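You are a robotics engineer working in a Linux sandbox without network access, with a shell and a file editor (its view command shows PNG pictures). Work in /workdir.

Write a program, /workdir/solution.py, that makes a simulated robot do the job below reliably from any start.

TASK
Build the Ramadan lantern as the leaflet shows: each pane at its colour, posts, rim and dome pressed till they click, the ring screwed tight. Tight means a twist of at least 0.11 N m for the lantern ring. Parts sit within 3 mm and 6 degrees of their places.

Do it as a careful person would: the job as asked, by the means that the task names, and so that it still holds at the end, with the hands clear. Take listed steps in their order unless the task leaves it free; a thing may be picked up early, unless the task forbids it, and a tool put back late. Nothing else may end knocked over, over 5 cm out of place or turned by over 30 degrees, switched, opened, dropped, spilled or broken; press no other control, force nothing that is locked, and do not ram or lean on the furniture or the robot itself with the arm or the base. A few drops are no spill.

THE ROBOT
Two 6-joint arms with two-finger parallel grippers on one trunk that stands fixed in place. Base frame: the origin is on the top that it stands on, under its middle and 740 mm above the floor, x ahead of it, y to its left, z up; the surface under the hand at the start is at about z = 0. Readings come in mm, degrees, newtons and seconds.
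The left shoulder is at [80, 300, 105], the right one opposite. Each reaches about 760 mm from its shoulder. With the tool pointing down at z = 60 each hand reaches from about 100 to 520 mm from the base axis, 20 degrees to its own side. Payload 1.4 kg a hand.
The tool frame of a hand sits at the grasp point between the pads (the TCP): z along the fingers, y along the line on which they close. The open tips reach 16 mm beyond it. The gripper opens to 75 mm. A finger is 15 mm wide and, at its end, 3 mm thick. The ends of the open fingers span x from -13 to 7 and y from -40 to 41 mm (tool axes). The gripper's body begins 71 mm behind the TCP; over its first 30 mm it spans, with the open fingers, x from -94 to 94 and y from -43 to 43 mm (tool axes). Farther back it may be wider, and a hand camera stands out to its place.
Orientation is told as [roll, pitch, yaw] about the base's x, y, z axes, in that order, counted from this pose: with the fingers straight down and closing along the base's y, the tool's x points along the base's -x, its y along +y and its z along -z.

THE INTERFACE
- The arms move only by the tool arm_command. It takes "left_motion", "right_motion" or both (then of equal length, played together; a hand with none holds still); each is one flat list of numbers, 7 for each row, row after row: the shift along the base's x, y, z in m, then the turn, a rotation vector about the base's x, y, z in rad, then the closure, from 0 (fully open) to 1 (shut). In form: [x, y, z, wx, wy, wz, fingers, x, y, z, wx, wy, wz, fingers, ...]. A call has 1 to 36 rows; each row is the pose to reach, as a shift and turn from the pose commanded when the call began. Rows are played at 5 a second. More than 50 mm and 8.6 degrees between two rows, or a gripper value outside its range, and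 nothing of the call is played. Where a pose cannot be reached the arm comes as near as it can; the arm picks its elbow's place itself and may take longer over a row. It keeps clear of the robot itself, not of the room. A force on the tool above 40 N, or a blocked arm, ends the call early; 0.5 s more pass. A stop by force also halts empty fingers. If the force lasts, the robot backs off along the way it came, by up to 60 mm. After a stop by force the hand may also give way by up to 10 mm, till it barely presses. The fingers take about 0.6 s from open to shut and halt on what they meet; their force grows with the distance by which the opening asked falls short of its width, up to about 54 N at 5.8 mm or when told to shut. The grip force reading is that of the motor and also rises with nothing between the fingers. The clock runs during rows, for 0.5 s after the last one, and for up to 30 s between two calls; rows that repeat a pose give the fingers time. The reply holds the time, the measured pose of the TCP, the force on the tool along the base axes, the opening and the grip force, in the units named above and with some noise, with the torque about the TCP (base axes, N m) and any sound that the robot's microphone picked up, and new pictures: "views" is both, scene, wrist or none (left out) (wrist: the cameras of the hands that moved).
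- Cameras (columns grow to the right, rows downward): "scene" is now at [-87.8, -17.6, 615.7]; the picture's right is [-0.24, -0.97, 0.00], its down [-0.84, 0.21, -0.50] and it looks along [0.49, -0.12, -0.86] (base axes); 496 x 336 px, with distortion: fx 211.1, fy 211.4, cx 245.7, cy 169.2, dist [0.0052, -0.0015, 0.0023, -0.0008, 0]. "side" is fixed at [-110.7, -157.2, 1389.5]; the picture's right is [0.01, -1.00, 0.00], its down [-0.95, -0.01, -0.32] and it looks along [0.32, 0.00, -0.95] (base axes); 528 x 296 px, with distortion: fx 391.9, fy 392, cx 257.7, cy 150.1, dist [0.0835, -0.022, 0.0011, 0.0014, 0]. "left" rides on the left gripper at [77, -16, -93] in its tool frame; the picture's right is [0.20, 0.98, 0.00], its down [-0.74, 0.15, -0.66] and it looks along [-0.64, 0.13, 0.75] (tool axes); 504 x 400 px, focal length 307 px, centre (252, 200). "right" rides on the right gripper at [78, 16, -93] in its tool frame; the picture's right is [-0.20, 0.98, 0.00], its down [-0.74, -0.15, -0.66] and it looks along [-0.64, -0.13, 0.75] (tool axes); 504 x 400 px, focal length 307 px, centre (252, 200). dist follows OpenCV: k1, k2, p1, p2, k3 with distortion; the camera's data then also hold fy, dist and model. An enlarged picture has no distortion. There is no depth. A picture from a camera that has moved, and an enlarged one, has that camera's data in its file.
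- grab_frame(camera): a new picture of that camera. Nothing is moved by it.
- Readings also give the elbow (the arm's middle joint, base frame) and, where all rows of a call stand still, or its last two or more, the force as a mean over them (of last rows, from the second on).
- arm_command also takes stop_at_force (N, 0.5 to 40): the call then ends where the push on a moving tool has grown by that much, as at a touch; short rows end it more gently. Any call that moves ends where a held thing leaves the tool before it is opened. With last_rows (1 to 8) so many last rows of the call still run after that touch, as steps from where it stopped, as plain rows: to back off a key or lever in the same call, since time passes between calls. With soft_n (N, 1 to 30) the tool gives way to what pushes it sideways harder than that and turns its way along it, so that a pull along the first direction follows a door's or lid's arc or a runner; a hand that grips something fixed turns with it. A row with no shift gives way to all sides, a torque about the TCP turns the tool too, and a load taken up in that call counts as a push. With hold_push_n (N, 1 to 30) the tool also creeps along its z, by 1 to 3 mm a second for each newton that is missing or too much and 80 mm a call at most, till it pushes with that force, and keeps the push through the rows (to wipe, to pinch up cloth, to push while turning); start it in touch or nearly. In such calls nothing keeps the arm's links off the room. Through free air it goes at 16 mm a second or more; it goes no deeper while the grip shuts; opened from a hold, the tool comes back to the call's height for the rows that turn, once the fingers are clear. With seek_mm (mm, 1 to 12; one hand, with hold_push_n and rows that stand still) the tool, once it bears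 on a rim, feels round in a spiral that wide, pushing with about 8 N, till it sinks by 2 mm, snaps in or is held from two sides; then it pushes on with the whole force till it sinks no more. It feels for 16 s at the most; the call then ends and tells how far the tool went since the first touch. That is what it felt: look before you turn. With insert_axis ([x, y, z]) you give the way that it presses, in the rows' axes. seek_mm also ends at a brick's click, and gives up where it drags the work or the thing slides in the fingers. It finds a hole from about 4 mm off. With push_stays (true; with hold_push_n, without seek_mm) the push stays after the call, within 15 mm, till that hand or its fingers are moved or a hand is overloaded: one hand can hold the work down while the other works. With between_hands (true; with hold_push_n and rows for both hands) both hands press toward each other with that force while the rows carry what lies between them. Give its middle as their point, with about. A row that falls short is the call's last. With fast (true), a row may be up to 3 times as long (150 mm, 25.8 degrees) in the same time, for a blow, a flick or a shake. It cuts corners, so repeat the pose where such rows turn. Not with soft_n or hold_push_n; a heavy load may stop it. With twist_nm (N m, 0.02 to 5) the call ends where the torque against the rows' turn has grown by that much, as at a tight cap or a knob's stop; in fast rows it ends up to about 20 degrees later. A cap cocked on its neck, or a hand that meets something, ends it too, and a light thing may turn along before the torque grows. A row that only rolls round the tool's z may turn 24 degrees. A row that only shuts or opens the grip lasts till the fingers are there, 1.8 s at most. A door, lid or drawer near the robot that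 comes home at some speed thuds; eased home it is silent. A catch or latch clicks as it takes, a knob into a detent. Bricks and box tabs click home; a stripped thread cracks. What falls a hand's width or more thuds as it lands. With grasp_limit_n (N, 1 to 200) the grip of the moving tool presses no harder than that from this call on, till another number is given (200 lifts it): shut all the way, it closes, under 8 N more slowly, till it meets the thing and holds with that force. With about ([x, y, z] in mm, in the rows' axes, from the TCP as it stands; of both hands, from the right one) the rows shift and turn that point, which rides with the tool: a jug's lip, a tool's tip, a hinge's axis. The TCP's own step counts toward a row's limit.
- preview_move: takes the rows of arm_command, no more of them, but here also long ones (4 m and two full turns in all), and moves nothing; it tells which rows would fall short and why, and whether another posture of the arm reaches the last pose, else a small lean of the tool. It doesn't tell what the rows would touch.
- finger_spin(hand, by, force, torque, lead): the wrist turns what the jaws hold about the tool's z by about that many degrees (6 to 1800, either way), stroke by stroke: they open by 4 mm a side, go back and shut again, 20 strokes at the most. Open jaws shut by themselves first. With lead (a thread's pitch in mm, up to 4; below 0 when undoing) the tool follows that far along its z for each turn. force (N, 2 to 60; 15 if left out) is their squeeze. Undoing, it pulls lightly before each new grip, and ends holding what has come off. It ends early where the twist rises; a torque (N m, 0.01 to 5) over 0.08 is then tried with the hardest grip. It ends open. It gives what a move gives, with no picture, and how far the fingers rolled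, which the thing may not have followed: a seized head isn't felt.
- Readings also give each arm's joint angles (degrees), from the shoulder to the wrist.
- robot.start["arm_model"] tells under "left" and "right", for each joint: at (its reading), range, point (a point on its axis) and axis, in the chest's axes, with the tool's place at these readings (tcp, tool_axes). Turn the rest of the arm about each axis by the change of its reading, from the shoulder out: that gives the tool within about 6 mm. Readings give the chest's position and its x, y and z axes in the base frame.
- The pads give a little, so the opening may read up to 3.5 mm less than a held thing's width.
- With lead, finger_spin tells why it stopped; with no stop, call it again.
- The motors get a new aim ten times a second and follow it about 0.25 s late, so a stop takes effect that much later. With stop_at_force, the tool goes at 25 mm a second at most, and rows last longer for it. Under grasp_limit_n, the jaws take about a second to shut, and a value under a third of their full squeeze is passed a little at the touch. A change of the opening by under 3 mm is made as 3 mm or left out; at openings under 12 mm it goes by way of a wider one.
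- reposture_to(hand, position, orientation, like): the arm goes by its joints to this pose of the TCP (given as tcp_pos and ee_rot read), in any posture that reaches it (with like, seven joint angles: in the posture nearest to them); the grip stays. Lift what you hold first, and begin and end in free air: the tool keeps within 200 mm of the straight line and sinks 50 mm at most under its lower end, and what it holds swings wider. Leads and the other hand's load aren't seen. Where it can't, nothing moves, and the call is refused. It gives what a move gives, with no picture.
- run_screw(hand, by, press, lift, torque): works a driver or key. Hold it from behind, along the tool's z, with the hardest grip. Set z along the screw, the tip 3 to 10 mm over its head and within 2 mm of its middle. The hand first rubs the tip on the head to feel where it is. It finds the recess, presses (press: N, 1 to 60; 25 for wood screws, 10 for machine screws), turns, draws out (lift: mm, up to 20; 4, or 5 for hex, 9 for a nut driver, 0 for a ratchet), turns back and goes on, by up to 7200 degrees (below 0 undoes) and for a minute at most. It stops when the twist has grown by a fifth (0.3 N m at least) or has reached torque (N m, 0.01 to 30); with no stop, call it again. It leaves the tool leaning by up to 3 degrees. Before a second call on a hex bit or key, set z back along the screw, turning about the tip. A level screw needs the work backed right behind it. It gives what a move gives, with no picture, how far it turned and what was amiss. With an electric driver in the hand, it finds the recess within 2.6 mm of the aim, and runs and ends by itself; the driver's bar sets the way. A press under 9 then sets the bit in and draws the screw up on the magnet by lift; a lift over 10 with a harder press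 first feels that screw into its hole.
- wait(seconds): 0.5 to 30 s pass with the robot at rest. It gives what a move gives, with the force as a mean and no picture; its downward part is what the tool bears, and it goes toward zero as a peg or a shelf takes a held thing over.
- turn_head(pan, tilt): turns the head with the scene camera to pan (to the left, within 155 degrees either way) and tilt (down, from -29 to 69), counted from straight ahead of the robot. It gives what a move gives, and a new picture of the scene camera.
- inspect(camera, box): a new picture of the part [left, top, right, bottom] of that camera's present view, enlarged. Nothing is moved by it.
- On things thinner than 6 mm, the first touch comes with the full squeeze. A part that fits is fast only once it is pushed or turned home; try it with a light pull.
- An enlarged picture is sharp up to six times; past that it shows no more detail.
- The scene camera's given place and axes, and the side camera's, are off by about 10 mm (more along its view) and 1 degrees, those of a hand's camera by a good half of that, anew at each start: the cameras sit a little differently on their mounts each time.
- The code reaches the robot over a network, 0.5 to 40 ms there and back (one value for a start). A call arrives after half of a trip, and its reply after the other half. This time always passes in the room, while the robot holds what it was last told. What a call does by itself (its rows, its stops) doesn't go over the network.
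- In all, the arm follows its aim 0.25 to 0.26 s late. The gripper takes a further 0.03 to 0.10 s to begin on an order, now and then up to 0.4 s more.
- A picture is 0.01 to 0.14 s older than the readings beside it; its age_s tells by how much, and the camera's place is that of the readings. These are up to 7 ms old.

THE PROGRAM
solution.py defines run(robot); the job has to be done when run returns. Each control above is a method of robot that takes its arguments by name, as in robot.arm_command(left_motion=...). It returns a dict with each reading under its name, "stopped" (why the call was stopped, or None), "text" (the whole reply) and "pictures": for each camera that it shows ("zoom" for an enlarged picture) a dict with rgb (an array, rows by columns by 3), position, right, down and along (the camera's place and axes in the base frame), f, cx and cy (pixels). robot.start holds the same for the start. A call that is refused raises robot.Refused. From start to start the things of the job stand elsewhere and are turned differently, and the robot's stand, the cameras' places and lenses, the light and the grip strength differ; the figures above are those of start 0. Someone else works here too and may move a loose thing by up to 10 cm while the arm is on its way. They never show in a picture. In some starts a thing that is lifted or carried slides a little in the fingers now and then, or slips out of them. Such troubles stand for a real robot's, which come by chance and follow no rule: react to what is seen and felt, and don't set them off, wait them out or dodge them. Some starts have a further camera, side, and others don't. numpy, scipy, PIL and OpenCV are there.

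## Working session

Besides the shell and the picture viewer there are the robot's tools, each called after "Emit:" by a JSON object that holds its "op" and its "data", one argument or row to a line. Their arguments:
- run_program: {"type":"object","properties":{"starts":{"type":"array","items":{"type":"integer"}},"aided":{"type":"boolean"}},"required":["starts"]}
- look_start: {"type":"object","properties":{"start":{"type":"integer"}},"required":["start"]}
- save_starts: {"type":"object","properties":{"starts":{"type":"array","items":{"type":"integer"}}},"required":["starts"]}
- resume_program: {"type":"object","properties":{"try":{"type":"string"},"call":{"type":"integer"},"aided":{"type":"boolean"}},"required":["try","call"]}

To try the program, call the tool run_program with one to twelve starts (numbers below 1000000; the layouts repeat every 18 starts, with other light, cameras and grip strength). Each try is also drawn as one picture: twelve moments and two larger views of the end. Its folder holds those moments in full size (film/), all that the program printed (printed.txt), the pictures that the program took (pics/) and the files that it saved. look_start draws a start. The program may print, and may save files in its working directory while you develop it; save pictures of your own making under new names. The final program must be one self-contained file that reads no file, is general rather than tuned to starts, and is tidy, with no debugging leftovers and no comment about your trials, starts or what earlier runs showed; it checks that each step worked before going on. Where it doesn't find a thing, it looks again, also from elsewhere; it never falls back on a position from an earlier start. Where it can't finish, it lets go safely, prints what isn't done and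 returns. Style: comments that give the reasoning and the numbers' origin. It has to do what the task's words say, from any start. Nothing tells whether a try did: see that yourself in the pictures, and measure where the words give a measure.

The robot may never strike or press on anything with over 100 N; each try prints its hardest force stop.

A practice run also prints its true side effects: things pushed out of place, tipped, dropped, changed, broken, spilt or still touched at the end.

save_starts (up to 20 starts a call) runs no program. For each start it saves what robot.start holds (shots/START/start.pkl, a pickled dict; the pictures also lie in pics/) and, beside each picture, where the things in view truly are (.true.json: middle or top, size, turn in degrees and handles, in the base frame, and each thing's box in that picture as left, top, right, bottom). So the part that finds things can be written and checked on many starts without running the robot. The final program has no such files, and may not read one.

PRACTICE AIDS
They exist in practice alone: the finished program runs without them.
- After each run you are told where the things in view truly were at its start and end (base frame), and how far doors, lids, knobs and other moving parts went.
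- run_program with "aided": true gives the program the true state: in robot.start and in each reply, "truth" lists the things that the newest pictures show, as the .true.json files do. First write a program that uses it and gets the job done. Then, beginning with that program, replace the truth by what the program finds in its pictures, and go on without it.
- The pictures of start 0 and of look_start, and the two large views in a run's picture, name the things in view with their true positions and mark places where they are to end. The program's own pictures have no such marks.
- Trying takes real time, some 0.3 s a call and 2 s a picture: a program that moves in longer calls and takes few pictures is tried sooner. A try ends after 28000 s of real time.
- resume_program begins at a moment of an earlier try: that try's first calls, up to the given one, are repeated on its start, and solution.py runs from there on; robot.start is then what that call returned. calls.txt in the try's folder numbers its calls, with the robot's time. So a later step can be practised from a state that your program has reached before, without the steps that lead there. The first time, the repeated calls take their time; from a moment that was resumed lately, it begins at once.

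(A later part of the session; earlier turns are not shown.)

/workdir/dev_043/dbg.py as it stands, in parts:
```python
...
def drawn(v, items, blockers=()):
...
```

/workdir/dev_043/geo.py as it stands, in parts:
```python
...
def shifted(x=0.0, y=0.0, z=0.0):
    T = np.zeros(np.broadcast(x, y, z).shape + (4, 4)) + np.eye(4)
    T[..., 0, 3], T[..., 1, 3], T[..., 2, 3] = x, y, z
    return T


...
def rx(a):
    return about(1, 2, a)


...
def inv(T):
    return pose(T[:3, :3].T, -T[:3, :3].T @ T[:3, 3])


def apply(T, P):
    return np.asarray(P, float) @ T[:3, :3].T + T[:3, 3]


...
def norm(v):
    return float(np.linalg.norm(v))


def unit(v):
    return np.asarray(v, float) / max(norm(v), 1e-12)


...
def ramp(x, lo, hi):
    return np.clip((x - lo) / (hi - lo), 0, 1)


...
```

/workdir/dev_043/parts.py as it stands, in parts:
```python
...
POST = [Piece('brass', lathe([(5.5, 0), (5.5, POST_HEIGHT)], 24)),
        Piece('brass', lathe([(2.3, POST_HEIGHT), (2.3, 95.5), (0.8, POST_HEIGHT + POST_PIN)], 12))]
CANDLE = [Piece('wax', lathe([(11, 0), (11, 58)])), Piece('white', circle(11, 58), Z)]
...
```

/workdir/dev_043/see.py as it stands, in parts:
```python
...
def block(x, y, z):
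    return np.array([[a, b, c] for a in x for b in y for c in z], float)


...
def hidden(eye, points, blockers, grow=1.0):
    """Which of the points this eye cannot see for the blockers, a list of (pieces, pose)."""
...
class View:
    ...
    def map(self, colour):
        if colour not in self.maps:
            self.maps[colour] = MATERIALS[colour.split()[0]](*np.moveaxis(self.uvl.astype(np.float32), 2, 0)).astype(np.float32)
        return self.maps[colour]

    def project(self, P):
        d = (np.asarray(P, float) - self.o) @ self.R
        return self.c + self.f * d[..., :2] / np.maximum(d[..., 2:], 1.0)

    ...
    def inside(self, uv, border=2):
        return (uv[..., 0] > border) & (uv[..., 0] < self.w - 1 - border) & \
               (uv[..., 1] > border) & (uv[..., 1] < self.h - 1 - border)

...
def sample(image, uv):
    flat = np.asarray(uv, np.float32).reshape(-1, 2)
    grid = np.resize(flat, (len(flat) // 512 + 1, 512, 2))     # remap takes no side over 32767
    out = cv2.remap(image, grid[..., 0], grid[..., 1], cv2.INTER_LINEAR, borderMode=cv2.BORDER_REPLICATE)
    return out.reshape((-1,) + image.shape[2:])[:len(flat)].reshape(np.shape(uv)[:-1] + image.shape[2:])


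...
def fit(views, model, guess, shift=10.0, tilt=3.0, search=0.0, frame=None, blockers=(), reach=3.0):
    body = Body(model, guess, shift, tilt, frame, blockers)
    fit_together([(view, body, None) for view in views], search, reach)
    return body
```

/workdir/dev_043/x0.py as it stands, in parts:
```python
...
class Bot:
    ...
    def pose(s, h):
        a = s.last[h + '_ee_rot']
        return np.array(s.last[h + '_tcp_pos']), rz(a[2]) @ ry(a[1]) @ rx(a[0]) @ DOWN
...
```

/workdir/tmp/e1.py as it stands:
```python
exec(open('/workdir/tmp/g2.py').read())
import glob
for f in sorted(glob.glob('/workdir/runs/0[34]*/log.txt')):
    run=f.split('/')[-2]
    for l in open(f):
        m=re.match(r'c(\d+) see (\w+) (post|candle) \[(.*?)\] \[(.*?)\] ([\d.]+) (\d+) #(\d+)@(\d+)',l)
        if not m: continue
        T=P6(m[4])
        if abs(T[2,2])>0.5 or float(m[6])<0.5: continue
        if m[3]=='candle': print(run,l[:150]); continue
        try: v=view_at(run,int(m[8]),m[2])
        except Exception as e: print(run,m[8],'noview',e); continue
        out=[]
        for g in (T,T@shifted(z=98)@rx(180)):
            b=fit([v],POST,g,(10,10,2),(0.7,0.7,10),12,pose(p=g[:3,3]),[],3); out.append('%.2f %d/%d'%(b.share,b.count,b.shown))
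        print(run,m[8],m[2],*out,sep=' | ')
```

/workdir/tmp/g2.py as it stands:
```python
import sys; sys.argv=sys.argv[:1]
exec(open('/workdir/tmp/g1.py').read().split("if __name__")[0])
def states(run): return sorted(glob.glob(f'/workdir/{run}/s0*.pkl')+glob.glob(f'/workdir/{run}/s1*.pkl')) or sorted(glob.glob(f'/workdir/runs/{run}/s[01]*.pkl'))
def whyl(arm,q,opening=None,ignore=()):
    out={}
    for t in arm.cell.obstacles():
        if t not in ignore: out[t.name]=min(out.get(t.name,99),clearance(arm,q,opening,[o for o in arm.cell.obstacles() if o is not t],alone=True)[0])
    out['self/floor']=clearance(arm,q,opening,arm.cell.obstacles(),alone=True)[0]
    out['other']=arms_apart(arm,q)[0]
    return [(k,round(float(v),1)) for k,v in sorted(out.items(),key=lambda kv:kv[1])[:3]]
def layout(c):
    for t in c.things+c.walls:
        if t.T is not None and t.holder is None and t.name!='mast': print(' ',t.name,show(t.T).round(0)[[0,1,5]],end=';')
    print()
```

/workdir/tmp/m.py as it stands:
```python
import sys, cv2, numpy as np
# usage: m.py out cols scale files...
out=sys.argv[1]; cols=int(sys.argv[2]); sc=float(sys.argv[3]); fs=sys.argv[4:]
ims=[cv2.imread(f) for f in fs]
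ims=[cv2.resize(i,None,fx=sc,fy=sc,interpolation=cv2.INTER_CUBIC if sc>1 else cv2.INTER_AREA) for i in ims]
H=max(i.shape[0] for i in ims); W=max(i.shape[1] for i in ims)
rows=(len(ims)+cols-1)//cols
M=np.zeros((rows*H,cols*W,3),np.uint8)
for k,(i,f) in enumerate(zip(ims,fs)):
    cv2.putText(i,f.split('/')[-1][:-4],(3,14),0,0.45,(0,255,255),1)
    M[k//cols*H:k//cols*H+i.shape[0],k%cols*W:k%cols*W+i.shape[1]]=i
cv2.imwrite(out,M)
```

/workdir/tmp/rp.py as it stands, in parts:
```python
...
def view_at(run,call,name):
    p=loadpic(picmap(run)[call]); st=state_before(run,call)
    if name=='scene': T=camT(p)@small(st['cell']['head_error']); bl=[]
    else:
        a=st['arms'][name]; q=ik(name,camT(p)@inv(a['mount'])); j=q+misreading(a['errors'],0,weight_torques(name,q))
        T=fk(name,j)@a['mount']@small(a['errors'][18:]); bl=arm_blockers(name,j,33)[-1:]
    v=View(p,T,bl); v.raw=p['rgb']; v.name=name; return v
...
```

```bash
cd /workdir && cat tmp/g1.py; cat dev/dbg.py
```

```text
exec(open('/workdir/tmp/rp.py').read())
def why(arm,q,opening,ignore):
    out={}
    for t in arm.cell.obstacles():
        if t not in ignore:
            out[t.name]=min(out.get(t.name,99),clearance(arm,q,opening,[o for o in arm.cell.obstacles() if o is not t],loaded=False,alone=True)[0])
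    out['self/floor']=clearance(arm,q,opening,arm.cell.obstacles(),loaded=False,alone=True)[0]
    return [(k,round(v,1)) for k,v in sorted(out.items(),key=lambda kv:kv[1])[:3]]
def report(run,call,name):
    cell=cell_at(run,call); part=[p for p in in_order(cell) if name in p.name and p.holder is not cell.base][0]
    print('==',run,part.name,show(part.T),'base',show(cell.base.T),'place',apply(cell.base.T,part.place[:3,3]),[ (w.name,w.T[:2,3].round()) for w in cell.walls])
    for arm in cell.arms.values():
      for hold in [part.hold]+part.spare:
        P=((part.T@part.alike)[:,None]@hold.poses)
        take=ease_at(arm,P,hold.opening,[part]); g=ease_at(arm,(cell.base.T@part.place@part.alike)[:,None]@hold.poses,hold.opening,[part],15)
        print(arm.hand,'take',take.max(0).round(0),'goal',g.max(0).round(0))
        q=ik(arm.hand,P.reshape(-1,4,4)); m=arm.margin(q)
        if (m>2).any():
            c=clearance(arm,q[m>2],hold.opening,[part],loaded=False,alone=True); k=np.argmax(c); print('    best room',c[k].round(1),q[m>2][k].round(),why(arm,q[m>2][k],hold.opening,[part]))
        else: print('    margin',m.max())
if __name__=='__main__':
    report('039_start43',580,'post'); report('039_start49',690,'post'); report('039_start36',580,'red pane'); report('039_start43',860,'ring')
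# ---- dev only
import pickle, time, traceback, os, warnings; warnings.simplefilter("ignore")
np.set_printoptions(precision=2, suppress=True, linewidth=200)
DBG = dict(n=0, t0=time.time(), truth={}, time=0, calls=0, draw=True, stop=None, go_on=True)
def show(T): return np.r_[T[:3, 3], Rot.from_matrix(T[:3, :3]).as_euler('xyz', degrees=True)]
def fmt(a):
    if isinstance(a, tuple): a = np.array(a, float)
    if isinstance(a, np.ndarray): return ' '.join(str((show(a) if a.shape == (4, 4) else a).round(1 if a.size and np.abs(a).max() > 2 else 2)).split()).replace('[ ', '[').replace(' ]', ']').replace('. ', ' ')
    return '%.2f' % a if isinstance(a, float) else str(a)
def where(e): return ' < '.join('%s:%d' % (f.name, f.lineno) for f in traceback.extract_tb(e.__traceback__)[:0:-1][:7])
def drawn(v, items, blockers=()):
    im = np.clip(v.rgb[:, :, ::-1] * 1.25, 0, 255).astype(np.uint8).copy()
    for model, T, *bl in items:
        P, n, c = outline(v, model, T, bl[0] if bl else blockers)
        if not len(P): continue
        uv = v.project(apply(T, P)); off, cl = find_edges(v, uv, n, c, 3); kk = v.f / max(60, np.median(v.depth(apply(T, P))))
        for p, o, k in zip(uv, off, cl):
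            cv2.circle(im, tuple(np.round(p * 8).astype(int)), 6, (0, 255, 0) if k > 0.17 and abs(o) < max(1.2, .4 * kk) else (255, 0, 255), -1, cv2.LINE_AA, 3)
    return im
def note(*a, view=None, items=(), blockers=()):
    tag = ''
    if view is not None and DBG['draw']:
        DBG['n'] += 1; tag = '#%d@%d' % (DBG['n'], view.call)
        cv2.imwrite('v%03d.jpg' % DBG['n'], drawn(view, items, blockers), [cv2.IMWRITE_JPEG_QUALITY, 85])
    with open('log.txt', 'a') as f: print('c%d' % DBG['calls'], *map(fmt, a), tag, file=f)
_call = Cell.call
def _logged(self, control, **k):
    DBG['calls'] += 1
    t = time.time(); r = _call(self, control, **k); DBG[control] = DBG.get(control, 0) + time.time() - t; DBG['last'] = r if 'left_contact_force' in r else DBG.get('last'); DBG['time'] = r.get('time', DBG['time'])
    if r.get('truth'):
        with open('truth.txt', 'a') as f: print(DBG['calls'], [(t['name'], t.get('centre'), t.get('yaw'), t.get('size')) for t in (r['truth']['things'] if isinstance(r['truth'], dict) else r['truth'])], file=f)
    if control == 'arm_command':
        with open('joints.txt', 'a') as f: print(DBG['calls'], *np.r_[self.left.joints, self.right.joints, self.left.width, self.right.width].round(1), file=f)
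    extra = [l for l in r['text'].split('\n') if l and not l.startswith(('time', 'left_', 'right_', 'chest', 'head', 'right j', 'left j', 'stops so', 'hardest press'))]
    if control == 'arm_command' and (extra or r['stopped']) or r.get('heard'): note('  TEXT', extra)
    return r
Cell.call = _logged
_look = Cell.look
def _looked(self, *a, **k):
    v = _look(self, *a, **k); v.call = DBG['calls']; return v
Cell.look = _looked
def save_state(cell, name, kind='s'):
    plain = lambda o, keys: {k: getattr(o, k) for k in keys if hasattr(o, k)}
    ix = lambda t: cell.things.index(t) if t else None
    st = dict(calls=DBG['calls'], cell=dict(plain(cell, ('floor', 'head_error', 'marks', 'site', 'clicks') + ('sightings',) * (kind == 's')), lens={k: {**{a: b for a, b in v.items() if a != 'rgb'}, 'rgb': np.zeros(v['rgb'].shape[:2] + (0,))} for k, v in cell.lens.items()}),
              arms={h: dict(plain(a, ('errors', 'slack', 'lag', 'side', 'sag', 'free_sag', 'closure', 'grip', 'push', 'aim', 'mount', 'q', 'width', 'held_width', 'balked')), held=ix(a.held), across=bool(a.held) and a.manner is getattr(a.held, 'across', 0)) for h, a in cell.arms.items()},
              things=[dict(plain(t, ('name', 'T', 'slack', 'seat', 'place', 'home', 'anchor', 'clicked')), holder=ix(t.holder), colours=[q.colour for q in t.model]) for t in cell.things],
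              walls=[(w.name, w.points, w.T, w.slack) for w in cell.walls])
    pickle.dump(st, open(kind + '%04d_%s.pkl' % (DBG['calls'], name.replace(' ', '_')), 'wb'))
def load_state(cell, path):
    st = pickle.load(open(path, 'rb')); DBG['calls'] = st['calls']; cell.__dict__.update(st['cell'])
    cell.walls = [Thing(n, [Piece(None, P)], T, s) for n, P, T, s in st['walls']]
    for t, d in zip(cell.things, st['things']):
        colours = d.pop('colours'); t.__dict__.update(d); t.holder = None if d['holder'] is None else cell.things[d['holder']]
        if 'anchor' not in d: t.anchor = t.T
        if t is cell.base: t.model = base_model(colours[2::2])
        elif t.name.endswith('pane'): t.model = pane_model(colours[0])
        elif t.name == 'crown': t.model = crown_model(t.holder is None and not any(a['held'] == cell.things.index(t) for a in st['arms'].values()))
    for h, a in cell.arms.items():
        a.__dict__.update(st['arms'][h]); a.held = None if a.held is None else cell.things[a.held]; a.manner = a.held and (a.held.across if getattr(a, 'across', 0) else getattr(a.held, 'hold', 0))
class Enough(BaseException): pass
_measure = measure
def measure(arm, part, search=0.0):
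    save_state(arm.cell, '%s_%d_%d' % (arm.hand, arm.cell.things.index(part), search), 'm'); return _measure(arm, part, search)
_persist = persist
def persist(cell, thing, step, tries=5):
    top = not DBG.get('depth'); DBG['depth'] = DBG.get('depth', 0) + 1
    def guarded(cell, thing):
        save_state(cell, thing.name)
        try: return step(cell, thing)
        except Trouble: raise
        except Exception as e: note('CRASH', repr(e), where(e)); raise Trouble('CRASH ' + repr(e) + where(e))
    guarded.__name__ = getattr(step, '__name__', 'pull')
    try:
        if top and DBG['stop'] and thing.name.endswith(DBG['stop']): raise Enough
        return _persist(cell, thing, guarded, tries)
    except Trouble:
        if not (top and DBG['go_on'] and thing.name.endswith(('candle', 'pane'))): raise
        print('SKIPPED', thing.name); note('SKIPPED', thing.name); clear_hands(cell); cell.parts.remove(thing)
    finally: DBG['depth'] -= 1
def run(robot):
    import cProfile, pstats
    pr = cProfile.Profile(); cell = Cell(robot); furnish(cell); DBG['cell'] = cell
    try:
        try: pr.runcall(main, cell); print('BUILT'); note('BUILT')
        except Trouble as e: print('GAVE UP', e); note('GAVE UP', e)
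        except Enough: print('ENOUGH')
        save_state(cell, 'end'); clear_hands(cell)
    except Exception as e: print('CRASH', where(e), repr(e)); note('CRASH', repr(e), where(e))
    pstats.Stats(pr, stream=open('prof.txt', 'w')).sort_stats('cumtime').print_stats(45)
    print('real %.0f sim %.0f calls %d arm %.0f pics %.0f' % (time.time() - DBG['t0'], DBG['time'], DBG['calls'], DBG.get('arm_command', 0), DBG.get('inspect', 0)))
    if DBG['stop']: robot.turn_head(pan=150, tilt=-20)
def main(cell): build(cell)
```

```bash
cd /workdir && cat tmp/rp.py
```

```text
# offline replay of old runs' pictures
exec(open('/workdir/dev/dv.py').read())
import re
def states(run): return sorted(glob.glob(f'/workdir/runs/{run}/s0*.pkl')+glob.glob(f'/workdir/runs/{run}/s1*.pkl'))
def state_before(run,call): return pickle.load(open([s for s in states(run) if int(os.path.basename(s)[1:5])<=call][-1],'rb'))
@functools.lru_cache(None)
def picmap(run):
    calls=[int(l.split()[0]) for l in open(f'/workdir/runs/{run}/calls.txt') if l.split()[3:4]==['inspect']]
    fs=sorted(glob.glob(f'/workdir/runs/{run}/pics/*_zoom.png'),key=lambda f:int(os.path.basename(f).split('_')[0]))
    return dict(zip(calls,fs))
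def view_at(run,call,name):
    p=loadpic(picmap(run)[call]); st=state_before(run,call)
    if name=='scene': T=camT(p)@small(st['cell']['head_error']); bl=[]
    else:
        a=st['arms'][name]; q=ik(name,camT(p)@inv(a['mount'])); j=q+misreading(a['errors'],0,weight_torques(name,q))
        T=fk(name,j)@a['mount']@small(a['errors'][18:]); bl=arm_blockers(name,j,33)[-1:]
    v=View(p,T,bl); v.raw=p['rgb']; v.name=name; return v
def P6(s):
    x=np.array(s.split(),float); return pose(Rot.from_euler('xyz',x[3:],degrees=True).as_matrix(),x[:3])
def sees(run,what):
    for l in open(f'/workdir/runs/{run}/log.txt'):
        m=re.match(r'c(\d+) see (\w+) '+what+r' \[(.*?)\] \[.*?\] ([\d.]+) (\d+) #(\d+)@(\d+)',l)
        if m: yield int(m[7]),m[2],P6(m[3]),float(m[4]),int(m[5])
RUNS=[os.path.basename(r) for r in sorted(glob.glob('/workdir/runs/'+os.environ.get('R','041')+'_start*'))]
_d=open('/workdir/dev/dbg.py').read(); DBG={}
exec(_d[_d.index('def load_state'):_d.index('class Enough')])
def note(*a,**k): pass
class Dummy:
    start=pickle.load(open('/workdir/shots/0/start.pkl','rb')); Refused=KeyError
def cell_at(run,call):
    cell=Cell(Dummy()); furnish(cell); load_state(cell,[s for s in states(run) if int(os.path.basename(s)[1:5])<=call][-1]); return cell
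def part_named(cell,name): return [t for t in cell.things if name in t.name][0]
```

```bash
cd /workdir && sed -i 's/view_at(run,int(m\[8\]),m\[2\])/view_at(run,int(m[9]),m[2])/' tmp/e1.py && python3 tmp/e1.py 2>&1 | tail -70; R=runs/044_start1012; python3 tmp/m.py tmp/a.png 3 0.9 $R/v043.jpg $R/v049.jpg $R/v050.jpg $R/v086.jpg $R/v087.jpg $R/v088.jpg
```

```text
042_start85 | 259 | left | 0.37 64/174 | 0.37 64/172
042_start85 | 261 | scene | 0.64 57/89 | 0.64 56/88
042_start85 | 266 | left | 0.57 83/146 | 0.59 86/147
042_start85 | 267 | left | 0.83 90/109 | 0.79 90/114
042_start85 | 268 | left | 0.90 120/134 | 0.83 121/145
043_start1014 | 312 | right | 0.95 86/91 | 0.99 86/87
043_start1014 | 314 | scene | 0.87 86/99 | 0.70 69/99
043_start1014 | 319 | left | 0.77 102/132 | 0.70 88/126
043_start1014 | 320 | left | 0.78 105/135 | 0.78 101/130
043_start1014 | 321 | left | 0.75 103/137 | 0.77 102/132
043_start1014 | 323 | scene | 0.87 85/98 | 0.72 73/101
043_start1014 | 328 | left | 0.76 102/135 | 0.71 96/135
043_start1014 | 329 | left | 0.74 101/137 | 0.63 86/137
043_start1014 | 330 | left | 0.72 97/135 | 0.66 89/134
043_start1014 | 332 | scene | 0.86 84/98 | 0.72 72/100
043_start1014 | 337 | left | 0.76 103/135 | 0.68 91/133
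043_start1014 | 338 | left | 0.69 93/135 | 0.69 93/134
043_start1014 | 339 | left | 0.76 103/135 | 0.73 97/133
043_start1014 | 341 | scene | 0.86 84/98 | 0.73 73/100
043_start1014 | 346 | left | 0.76 103/135 | 0.75 98/131
043_start1014 | 347 | left | 0.70 96/137 | 0.68 93/136
044_start1012 | 286 | scene | 0.72 54/75 | 0.75 58/77
044_start1012 | 289 | scene | 0.63 47/75 | 0.80 60/75
044_start1012 | 294 | left | 0.90 113/125 | 0.99 130/131
044_start1012 | 295 | left | 0.90 114/127 | 0.92 121/131
044_start1012 | 296 | left | 0.94 154/163 | 1.00 167/167
044_start1012 | 299 | left | 0.88 106/120 | 0.91 113/124
044_start1012 | 301 | scene | 0.82 64/78 | 0.88 70/80
044_start1012 | 306 | left | 0.90 107/119 | 0.90 112/124
044_start1012 | 307 | left | 0.90 113/126 | 0.93 121/130
044_start1012 | 308 | left | 0.95 154/162 | 1.00 166/166
044_start1012 | 311 | left | 0.89 108/121 | 0.92 116/126
044_start1012 | 313 | scene | 0.81 63/78 | 0.89 70/79
044_start1012 | 318 | left | 0.91 109/120 | 0.93 115/124
044_start1012 | 319 | left | 0.90 111/124 | 0.93 122/131
044_start1012 | 320 | left | 0.94 153/162 | 1.00 165/165
```

View /workdir/tmp/a.png

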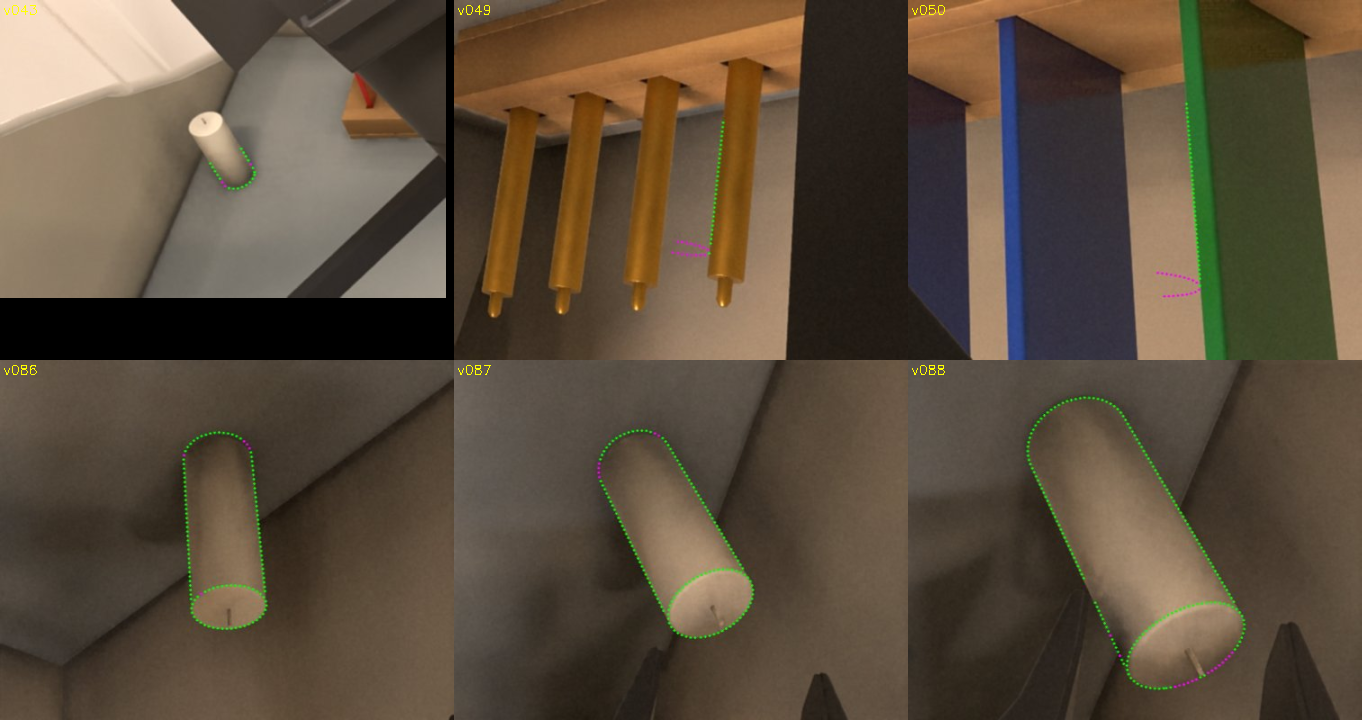

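```bash
cd /workdir && cat > tmp/e2.py <<'E'
exec(open('/workdir/tmp/g2.py').read())
import glob
def spike(view,T,top):
    axis = apply(T, block((0,), (0,), top + np.arange(-8, 9)))
    across = np.array([-4, -1, -0.5, 0, 0.5, 1, 4])[:, None] * unit(np.cross(T[:3, 2], axis[0] - view.o))
    uv = view.project(axis[:, None] + across)
    logs = np.log(sample(view.rgb, uv) + 3.0)
    contrast = np.linalg.norm(logs[:, 1:-1, None] - logs[:, None, [0, -1]], axis=3).min(2).max(1)
    ground = sample(view.map('pale'), uv[:, [0, -1]]).prod(1)
    return np.sum(ramp(contrast, 0.1, 0.4) * ground * view.inside(uv[:, 3]) * ~hidden(view.o, axis, view.blockers))
for f in sorted(glob.glob('/workdir/runs/0[34]*/log.txt')):
    run=f.split('/')[-2]
    for l in open(f):
        m=re.match(r'c(\d+) see (\w+) (post|candle) \[(.*?)\] \[(.*?)\] ([\d.]+) (\d+) #(\d+)@(\d+)',l)
        if not m: continue
        T=P6(m[4]); top=98 if m[3]=='post' else 58
        if m[3]=='candle':
            if not run.startswith('044') or float(m[6])<0.8 or m[2]=='scene': continue
        elif abs(T[2,2])>0.5 or float(m[6])<0.5: continue
        v=view_at(run,int(m[9]),m[2])
        b=fit([v],POST if m[3]=='post' else CANDLE,T,(10,10,2),(0.7,0.7,10),12,pose(p=T[:3,3]),[],3); T=b.T
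        print(run[-4:],m[3][0],m[8],m[2][0],'%.1f %.1f'%(spike(v,T,top),spike(v,T@shifted(z=top)@rx(180),top)),end=' | ')
E
python3 tmp/e2.py 2>&1 | tail -70; R=runs/043_start1014;  python3 tmp/m.py tmp/a.png 3 0.9 $R/v312.jpg $R/v314.jpg $R/v320.jpg runs/042_start85/v259.jpg runs/042_start85/v266.jpg runs/042_start85/v268.jpg
```

```text
rt85 p 259 l 0.0 0.0 | rt85 p 261 s 3.0 0.0 | rt85 p 266 l 0.0 0.0 | rt85 p 267 l 6.9 3.3 | rt85 p 268 l 0.3 3.7 | 1014 p 312 r 6.7 0.0 | 1014 p 314 s 8.0 2.1 | 1014 p 319 l 8.3 1.3 | 1014 p 320 l 9.0 1.6 | 1014 p 321 l 9.0 1.5 | 1014 p 323 s 8.0 2.6 | 1014 p 328 l 8.1 1.5 | 1014 p 329 l 9.0 1.2 | 1014 p 330 l 8.3 1.0 | 1014 p 332 s 8.1 2.7 | 1014 p 337 l 9.0 1.3 | 1014 p 338 l 8.3 1.6 | 1014 p 339 l 8.9 1.5 | 1014 p 341 s 8.0 2.7 | 1014 p 346 l 8.8 1.2 | 1014 p 347 l 8.4 1.5 | 1010 c 70 l 6.8 8.5 | 1010 c 71 l 6.7 7.0 | 1010 c 72 l 6.4 7.7 | 1012 c 86 l 7.0 2.1 | 1012 c 87 l 3.9 0.0 | 1012 c 88 l 5.6 0.1 | 1012 p 286 s 1.2 8.2 | 1012 p 289 s 1.3 8.2 | 1012 p 294 l 1.9 6.5 | 1012 p 295 l 1.8 7.1 | 1012 p 296 l 4.2 7.0 | 1012 p 299 l 1.8 7.7 | 1012 p 301 s 1.0 8.1 | 1012 p 306 l 2.0 7.4 | 1012 p 307 l 3.5 7.2 | 1012 p 308 l 2.2 6.0 | 1012 p 311 l 2.0 7.2 | 1012 p 313 s 1.2 8.1 | 1012 p 318 l 2.8 7.1 | 1012 p 319 l 4.2 7.1 | 1012 p 320 l 2.3 6.0 | 1013 c 70 r 6.5 0.2 | 1013 c 71 r 6.9 3.3 | 1013 c 72 r 5.5 1.0 | 1014 c 72 l 6.7 1.1 | 1014 c 73 l 4.2 6.3 | 1014 c 74 l 6.4 7.2 | 1015 c 65 r 7.1 8.0 | 1015 c 66 r 3.3 0.2 | 1015 c 67 r 8.0 1.5 | 1018 c 67 l 6.9 5.9 | 1018 c 68 l 4.7 2.9 | 1018 c 74 l 6.1 0.8 | 1018 c 75 l 0.6 0.6 | 1019 c 70 l 4.9 0.1 | 1019 c 72 l 5.0 0.9 | 1024 c 84 l 6.0 0.3 | 1024 c 85 l 6.2 0.8 | 1024 c 86 l 3.8 0.6 | 1025 c 71 l 5.4 6.3 | 1025 c 72 l 5.4 3.7 | 1025 c 78 l 6.4 1.6 | 1025 c 79 l 7.1 8.5 | 1025 c 80 l 8.8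 6.8 | 1026 c 70 l 7.0 1.1 | 1026 c 71 l 7.2 0.4 | 1026 c 72 l 6.4 1.7 | 1029 c 55 l 7.3 0.7 | 1029 c 56 l 6.6 0.1 | 1029 c 57 l 5.2 0.0 | 
```

View /workdir/tmp/a.png

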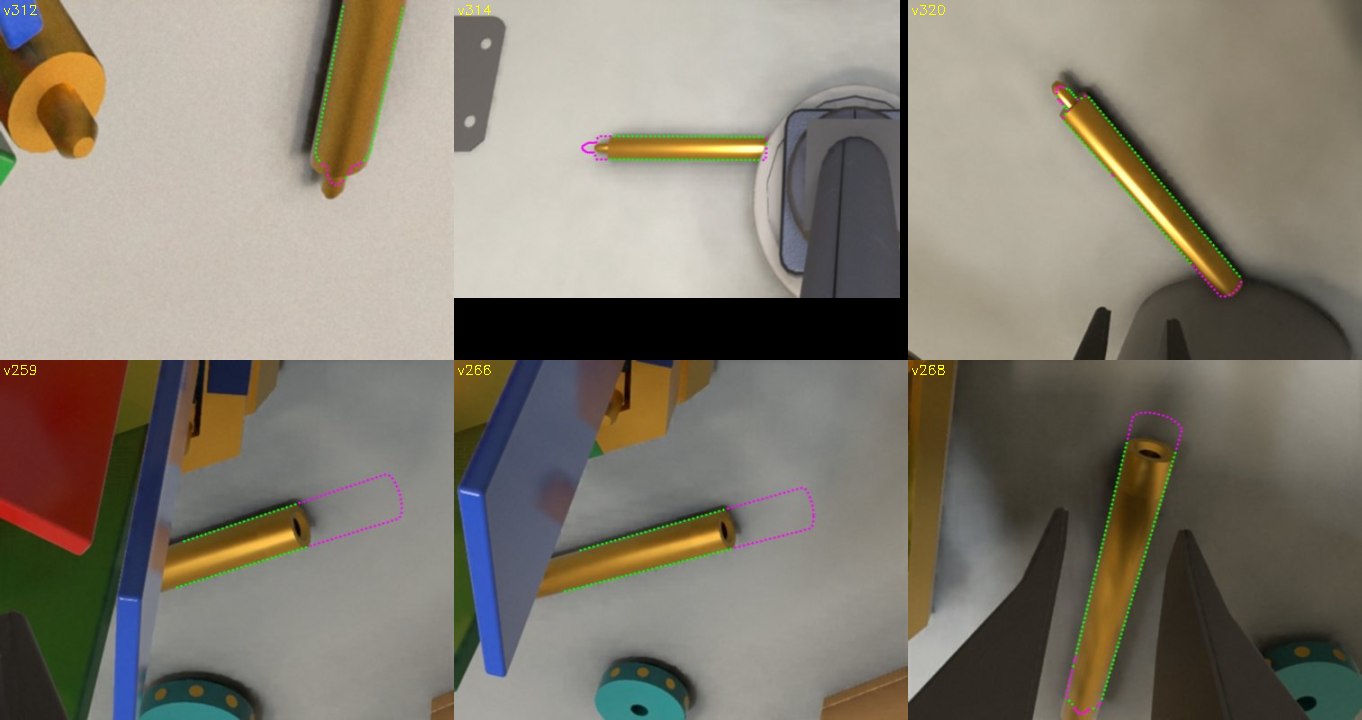

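```bash
cd /workdir && cat > tmp/e2.py <<'E'
exec(open('/workdir/tmp/g2.py').read())
import glob
def spike(view,T,top):
    axis = apply(T, block((0,), (0,), top + np.arange(-8, 9)))
    across = np.array([-3.5, -1, -0.5, 0, 0.5, 1, 3.5])[:, None] * unit(np.cross(T[:3, 2], axis[0] - view.o))
    uv = view.project(axis[:, None] + across)
    blue = np.log(sample(view.rgb, uv)[..., 2] + 3.0)
    dip = blue[:, [0, -1]].min(1) - blue[:, 1:-1].min(1)
    ground = sample(view.map('pale'), uv[:, [0, -1]]).prod(1)
    return np.sum(ramp(dip, 0.1, 0.3) * ground * view.inside(uv[:, 3]) * ~hidden(view.o, axis, view.blockers))
k=0
for f in sorted(glob.glob('/workdir/runs/0[34]*/log.txt')):
    run=f.split('/')[-2]
    for l in open(f):
        m=re.match(r'c(\d+) see (\w+) (post|candle) \[(.*?)\] \[(.*?)\] ([\d.]+) (\d+) #(\d+)@(\d+)',l)
        if not m: continue
        T=P6(m[4]); top=98 if m[3]=='post' else 58
        if m[3]=='candle':
            if not run.startswith('044') or float(m[6])<0.8 or m[2]=='scene': continue
        elif abs(T[2,2])>0.5 or float(m[6])<0.5: continue
        v=view_at(run,int(m[9]),m[2])
        bs=[fit([v],POST if m[3]=='post' else CANDLE,T@shifted(z=s),(10,10,2),(0.7,0.7,10),12,pose(p=T[:3,3]),[],3) for s in (range(-24,25,8) if m[3]=='post' else [0])]
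        b=max(bs,key=lambda b:b.count); d=(inv(T)@b.T)[2,3]; T=b.T
        if (run[-4:],m[8]) in [('rt85','259'),('rt85','266'),('rt85','268'),('1014','314'),('1014','312'),('1012','294')]:
            exec(_d[_d.index('def drawn'):_d.index('def note')]); k+=1; cv2.imwrite('/workdir/tmp/q%d.jpg'%k,drawn(v,[(POST,T)]))
        print(run[-4:],m[3][0],m[8],m[2][0],'%.0f: %.1f %.1f'%(d,spike(v,T,top),spike(v,T@shifted(z=top)@rx(180),top)),end=' | ')
E
python3 tmp/e2.py 2>&1 | tail -70; python3 tmp/m.py tmp/a.png 3 0.7 tmp/q[1-6].jpg
```

```text
rt85 p 259 l 25: 0.0 1.6 | rt85 p 261 s 18: 8.0 0.0 | rt85 p 266 l 24: 0.0 2.5 | rt85 p 267 l 13: 6.1 2.2 | rt85 p 268 l 7: 0.0 1.0 | 1014 p 312 r 3: 6.5 0.0 | 1014 p 314 s -6: 8.0 1.7 | 1014 p 319 l -1: 8.0 0.0 | 1014 p 320 l 1: 7.5 0.0 | 1014 p 321 l 2: 8.0 0.3 | 1014 p 323 s 0: 8.0 1.9 | 1014 p 328 l 1: 8.0 0.0 | 1014 p 329 l -1: 7.9 0.0 | 1014 p 330 l -0: 7.6 0.8 | 1014 p 332 s 0: 8.0 1.8 | 1014 p 337 l 0: 7.8 1.0 | 1014 p 338 l 1: 8.0 0.0 | 1014 p 339 l 2: 7.9 0.1 | 1014 p 341 s 0: 8.0 1.8 | 1014 p 346 l 3: 8.0 0.5 | 1014 p 347 l 0: 8.0 0.6 | 1010 c 70 l 0: 5.2 0.0 | 1010 c 71 l 0: 4.3 0.0 | 1010 c 72 l -0: 1.0 0.0 | 1012 c 86 l -0: 5.6 0.0 | 1012 c 87 l 0: 1.5 0.0 | 1012 c 88 l -0: 3.0 0.0 | 1012 p 286 s 6: 0.0 7.2 | 1012 p 289 s 7: 0.1 5.5 | 1012 p 294 l 1: 2.0 6.0 | 1012 p 295 l 0: 1.1 7.0 | 1012 p 296 l -1: 1.7 6.7 | 1012 p 299 l 1: 1.1 7.2 | 1012 p 301 s 6: 0.7 7.3 | 1012 p 306 l -0: 1.7 7.0 | 1012 p 307 l -0: 1.7 7.0 | 1012 p 308 l -0: 0.9 6.0 | 1012 p 311 l 1: 1.7 7.0 | 1012 p 313 s 5: 0.7 7.3 | 1012 p 318 l 0: 1.3 7.0 | 1012 p 319 l -0: 0.9 7.0 | 1012 p 320 l -0: 0.8 6.0 | 1013 c 70 r 1: 6.4 0.0 | 1013 c 71 r 0: 5.3 0.0 | 1013 c 72 r -0: 4.4 0.0 | 1014 c 72 l -1: 6.2 0.0 | 1014 c 73 l -1: 3.9 0.0 | 1014 c 74 l -0: 0.9 0.0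 | 1015 c 65 r -1: 5.1 0.0 | 1015 c 66 r -2: 2.2 0.0 | 1015 c 67 r -3: 7.0 0.1 | 1018 c 67 l -1: 4.6 0.0 | 1018 c 68 l -2: 3.3 0.0 | 1018 c 74 l -0: 4.7 0.0 | 1018 c 75 l -2: 0.0 0.0 | 1019 c 70 l -0: 4.1 0.0 | 1019 c 72 l -0: 0.3 0.0 | 1024 c 84 l -0: 5.4 0.0 | 1024 c 85 l -0: 5.3 0.0 | 1024 c 86 l -0: 3.7 0.0 | 1025 c 71 l -1: 4.2 0.0 | 1025 c 72 l 1: 5.0 0.0 | 1025 c 78 l -1: 4.3 0.0 | 1025 c 79 l -1: 0.0 0.0 | 1025 c 80 l -1: 0.0 0.0 | 1026 c 70 l -0: 6.7 0.0 | 1026 c 71 l -0: 6.8 0.0 | 1026 c 72 l 0: 4.1 0.0 | 1029 c 55 l -0: 6.6 0.0 | 1029 c 56 l -0: 6.3 0.0 | 1029 c 57 l -0: 3.5 0.0 | 
```

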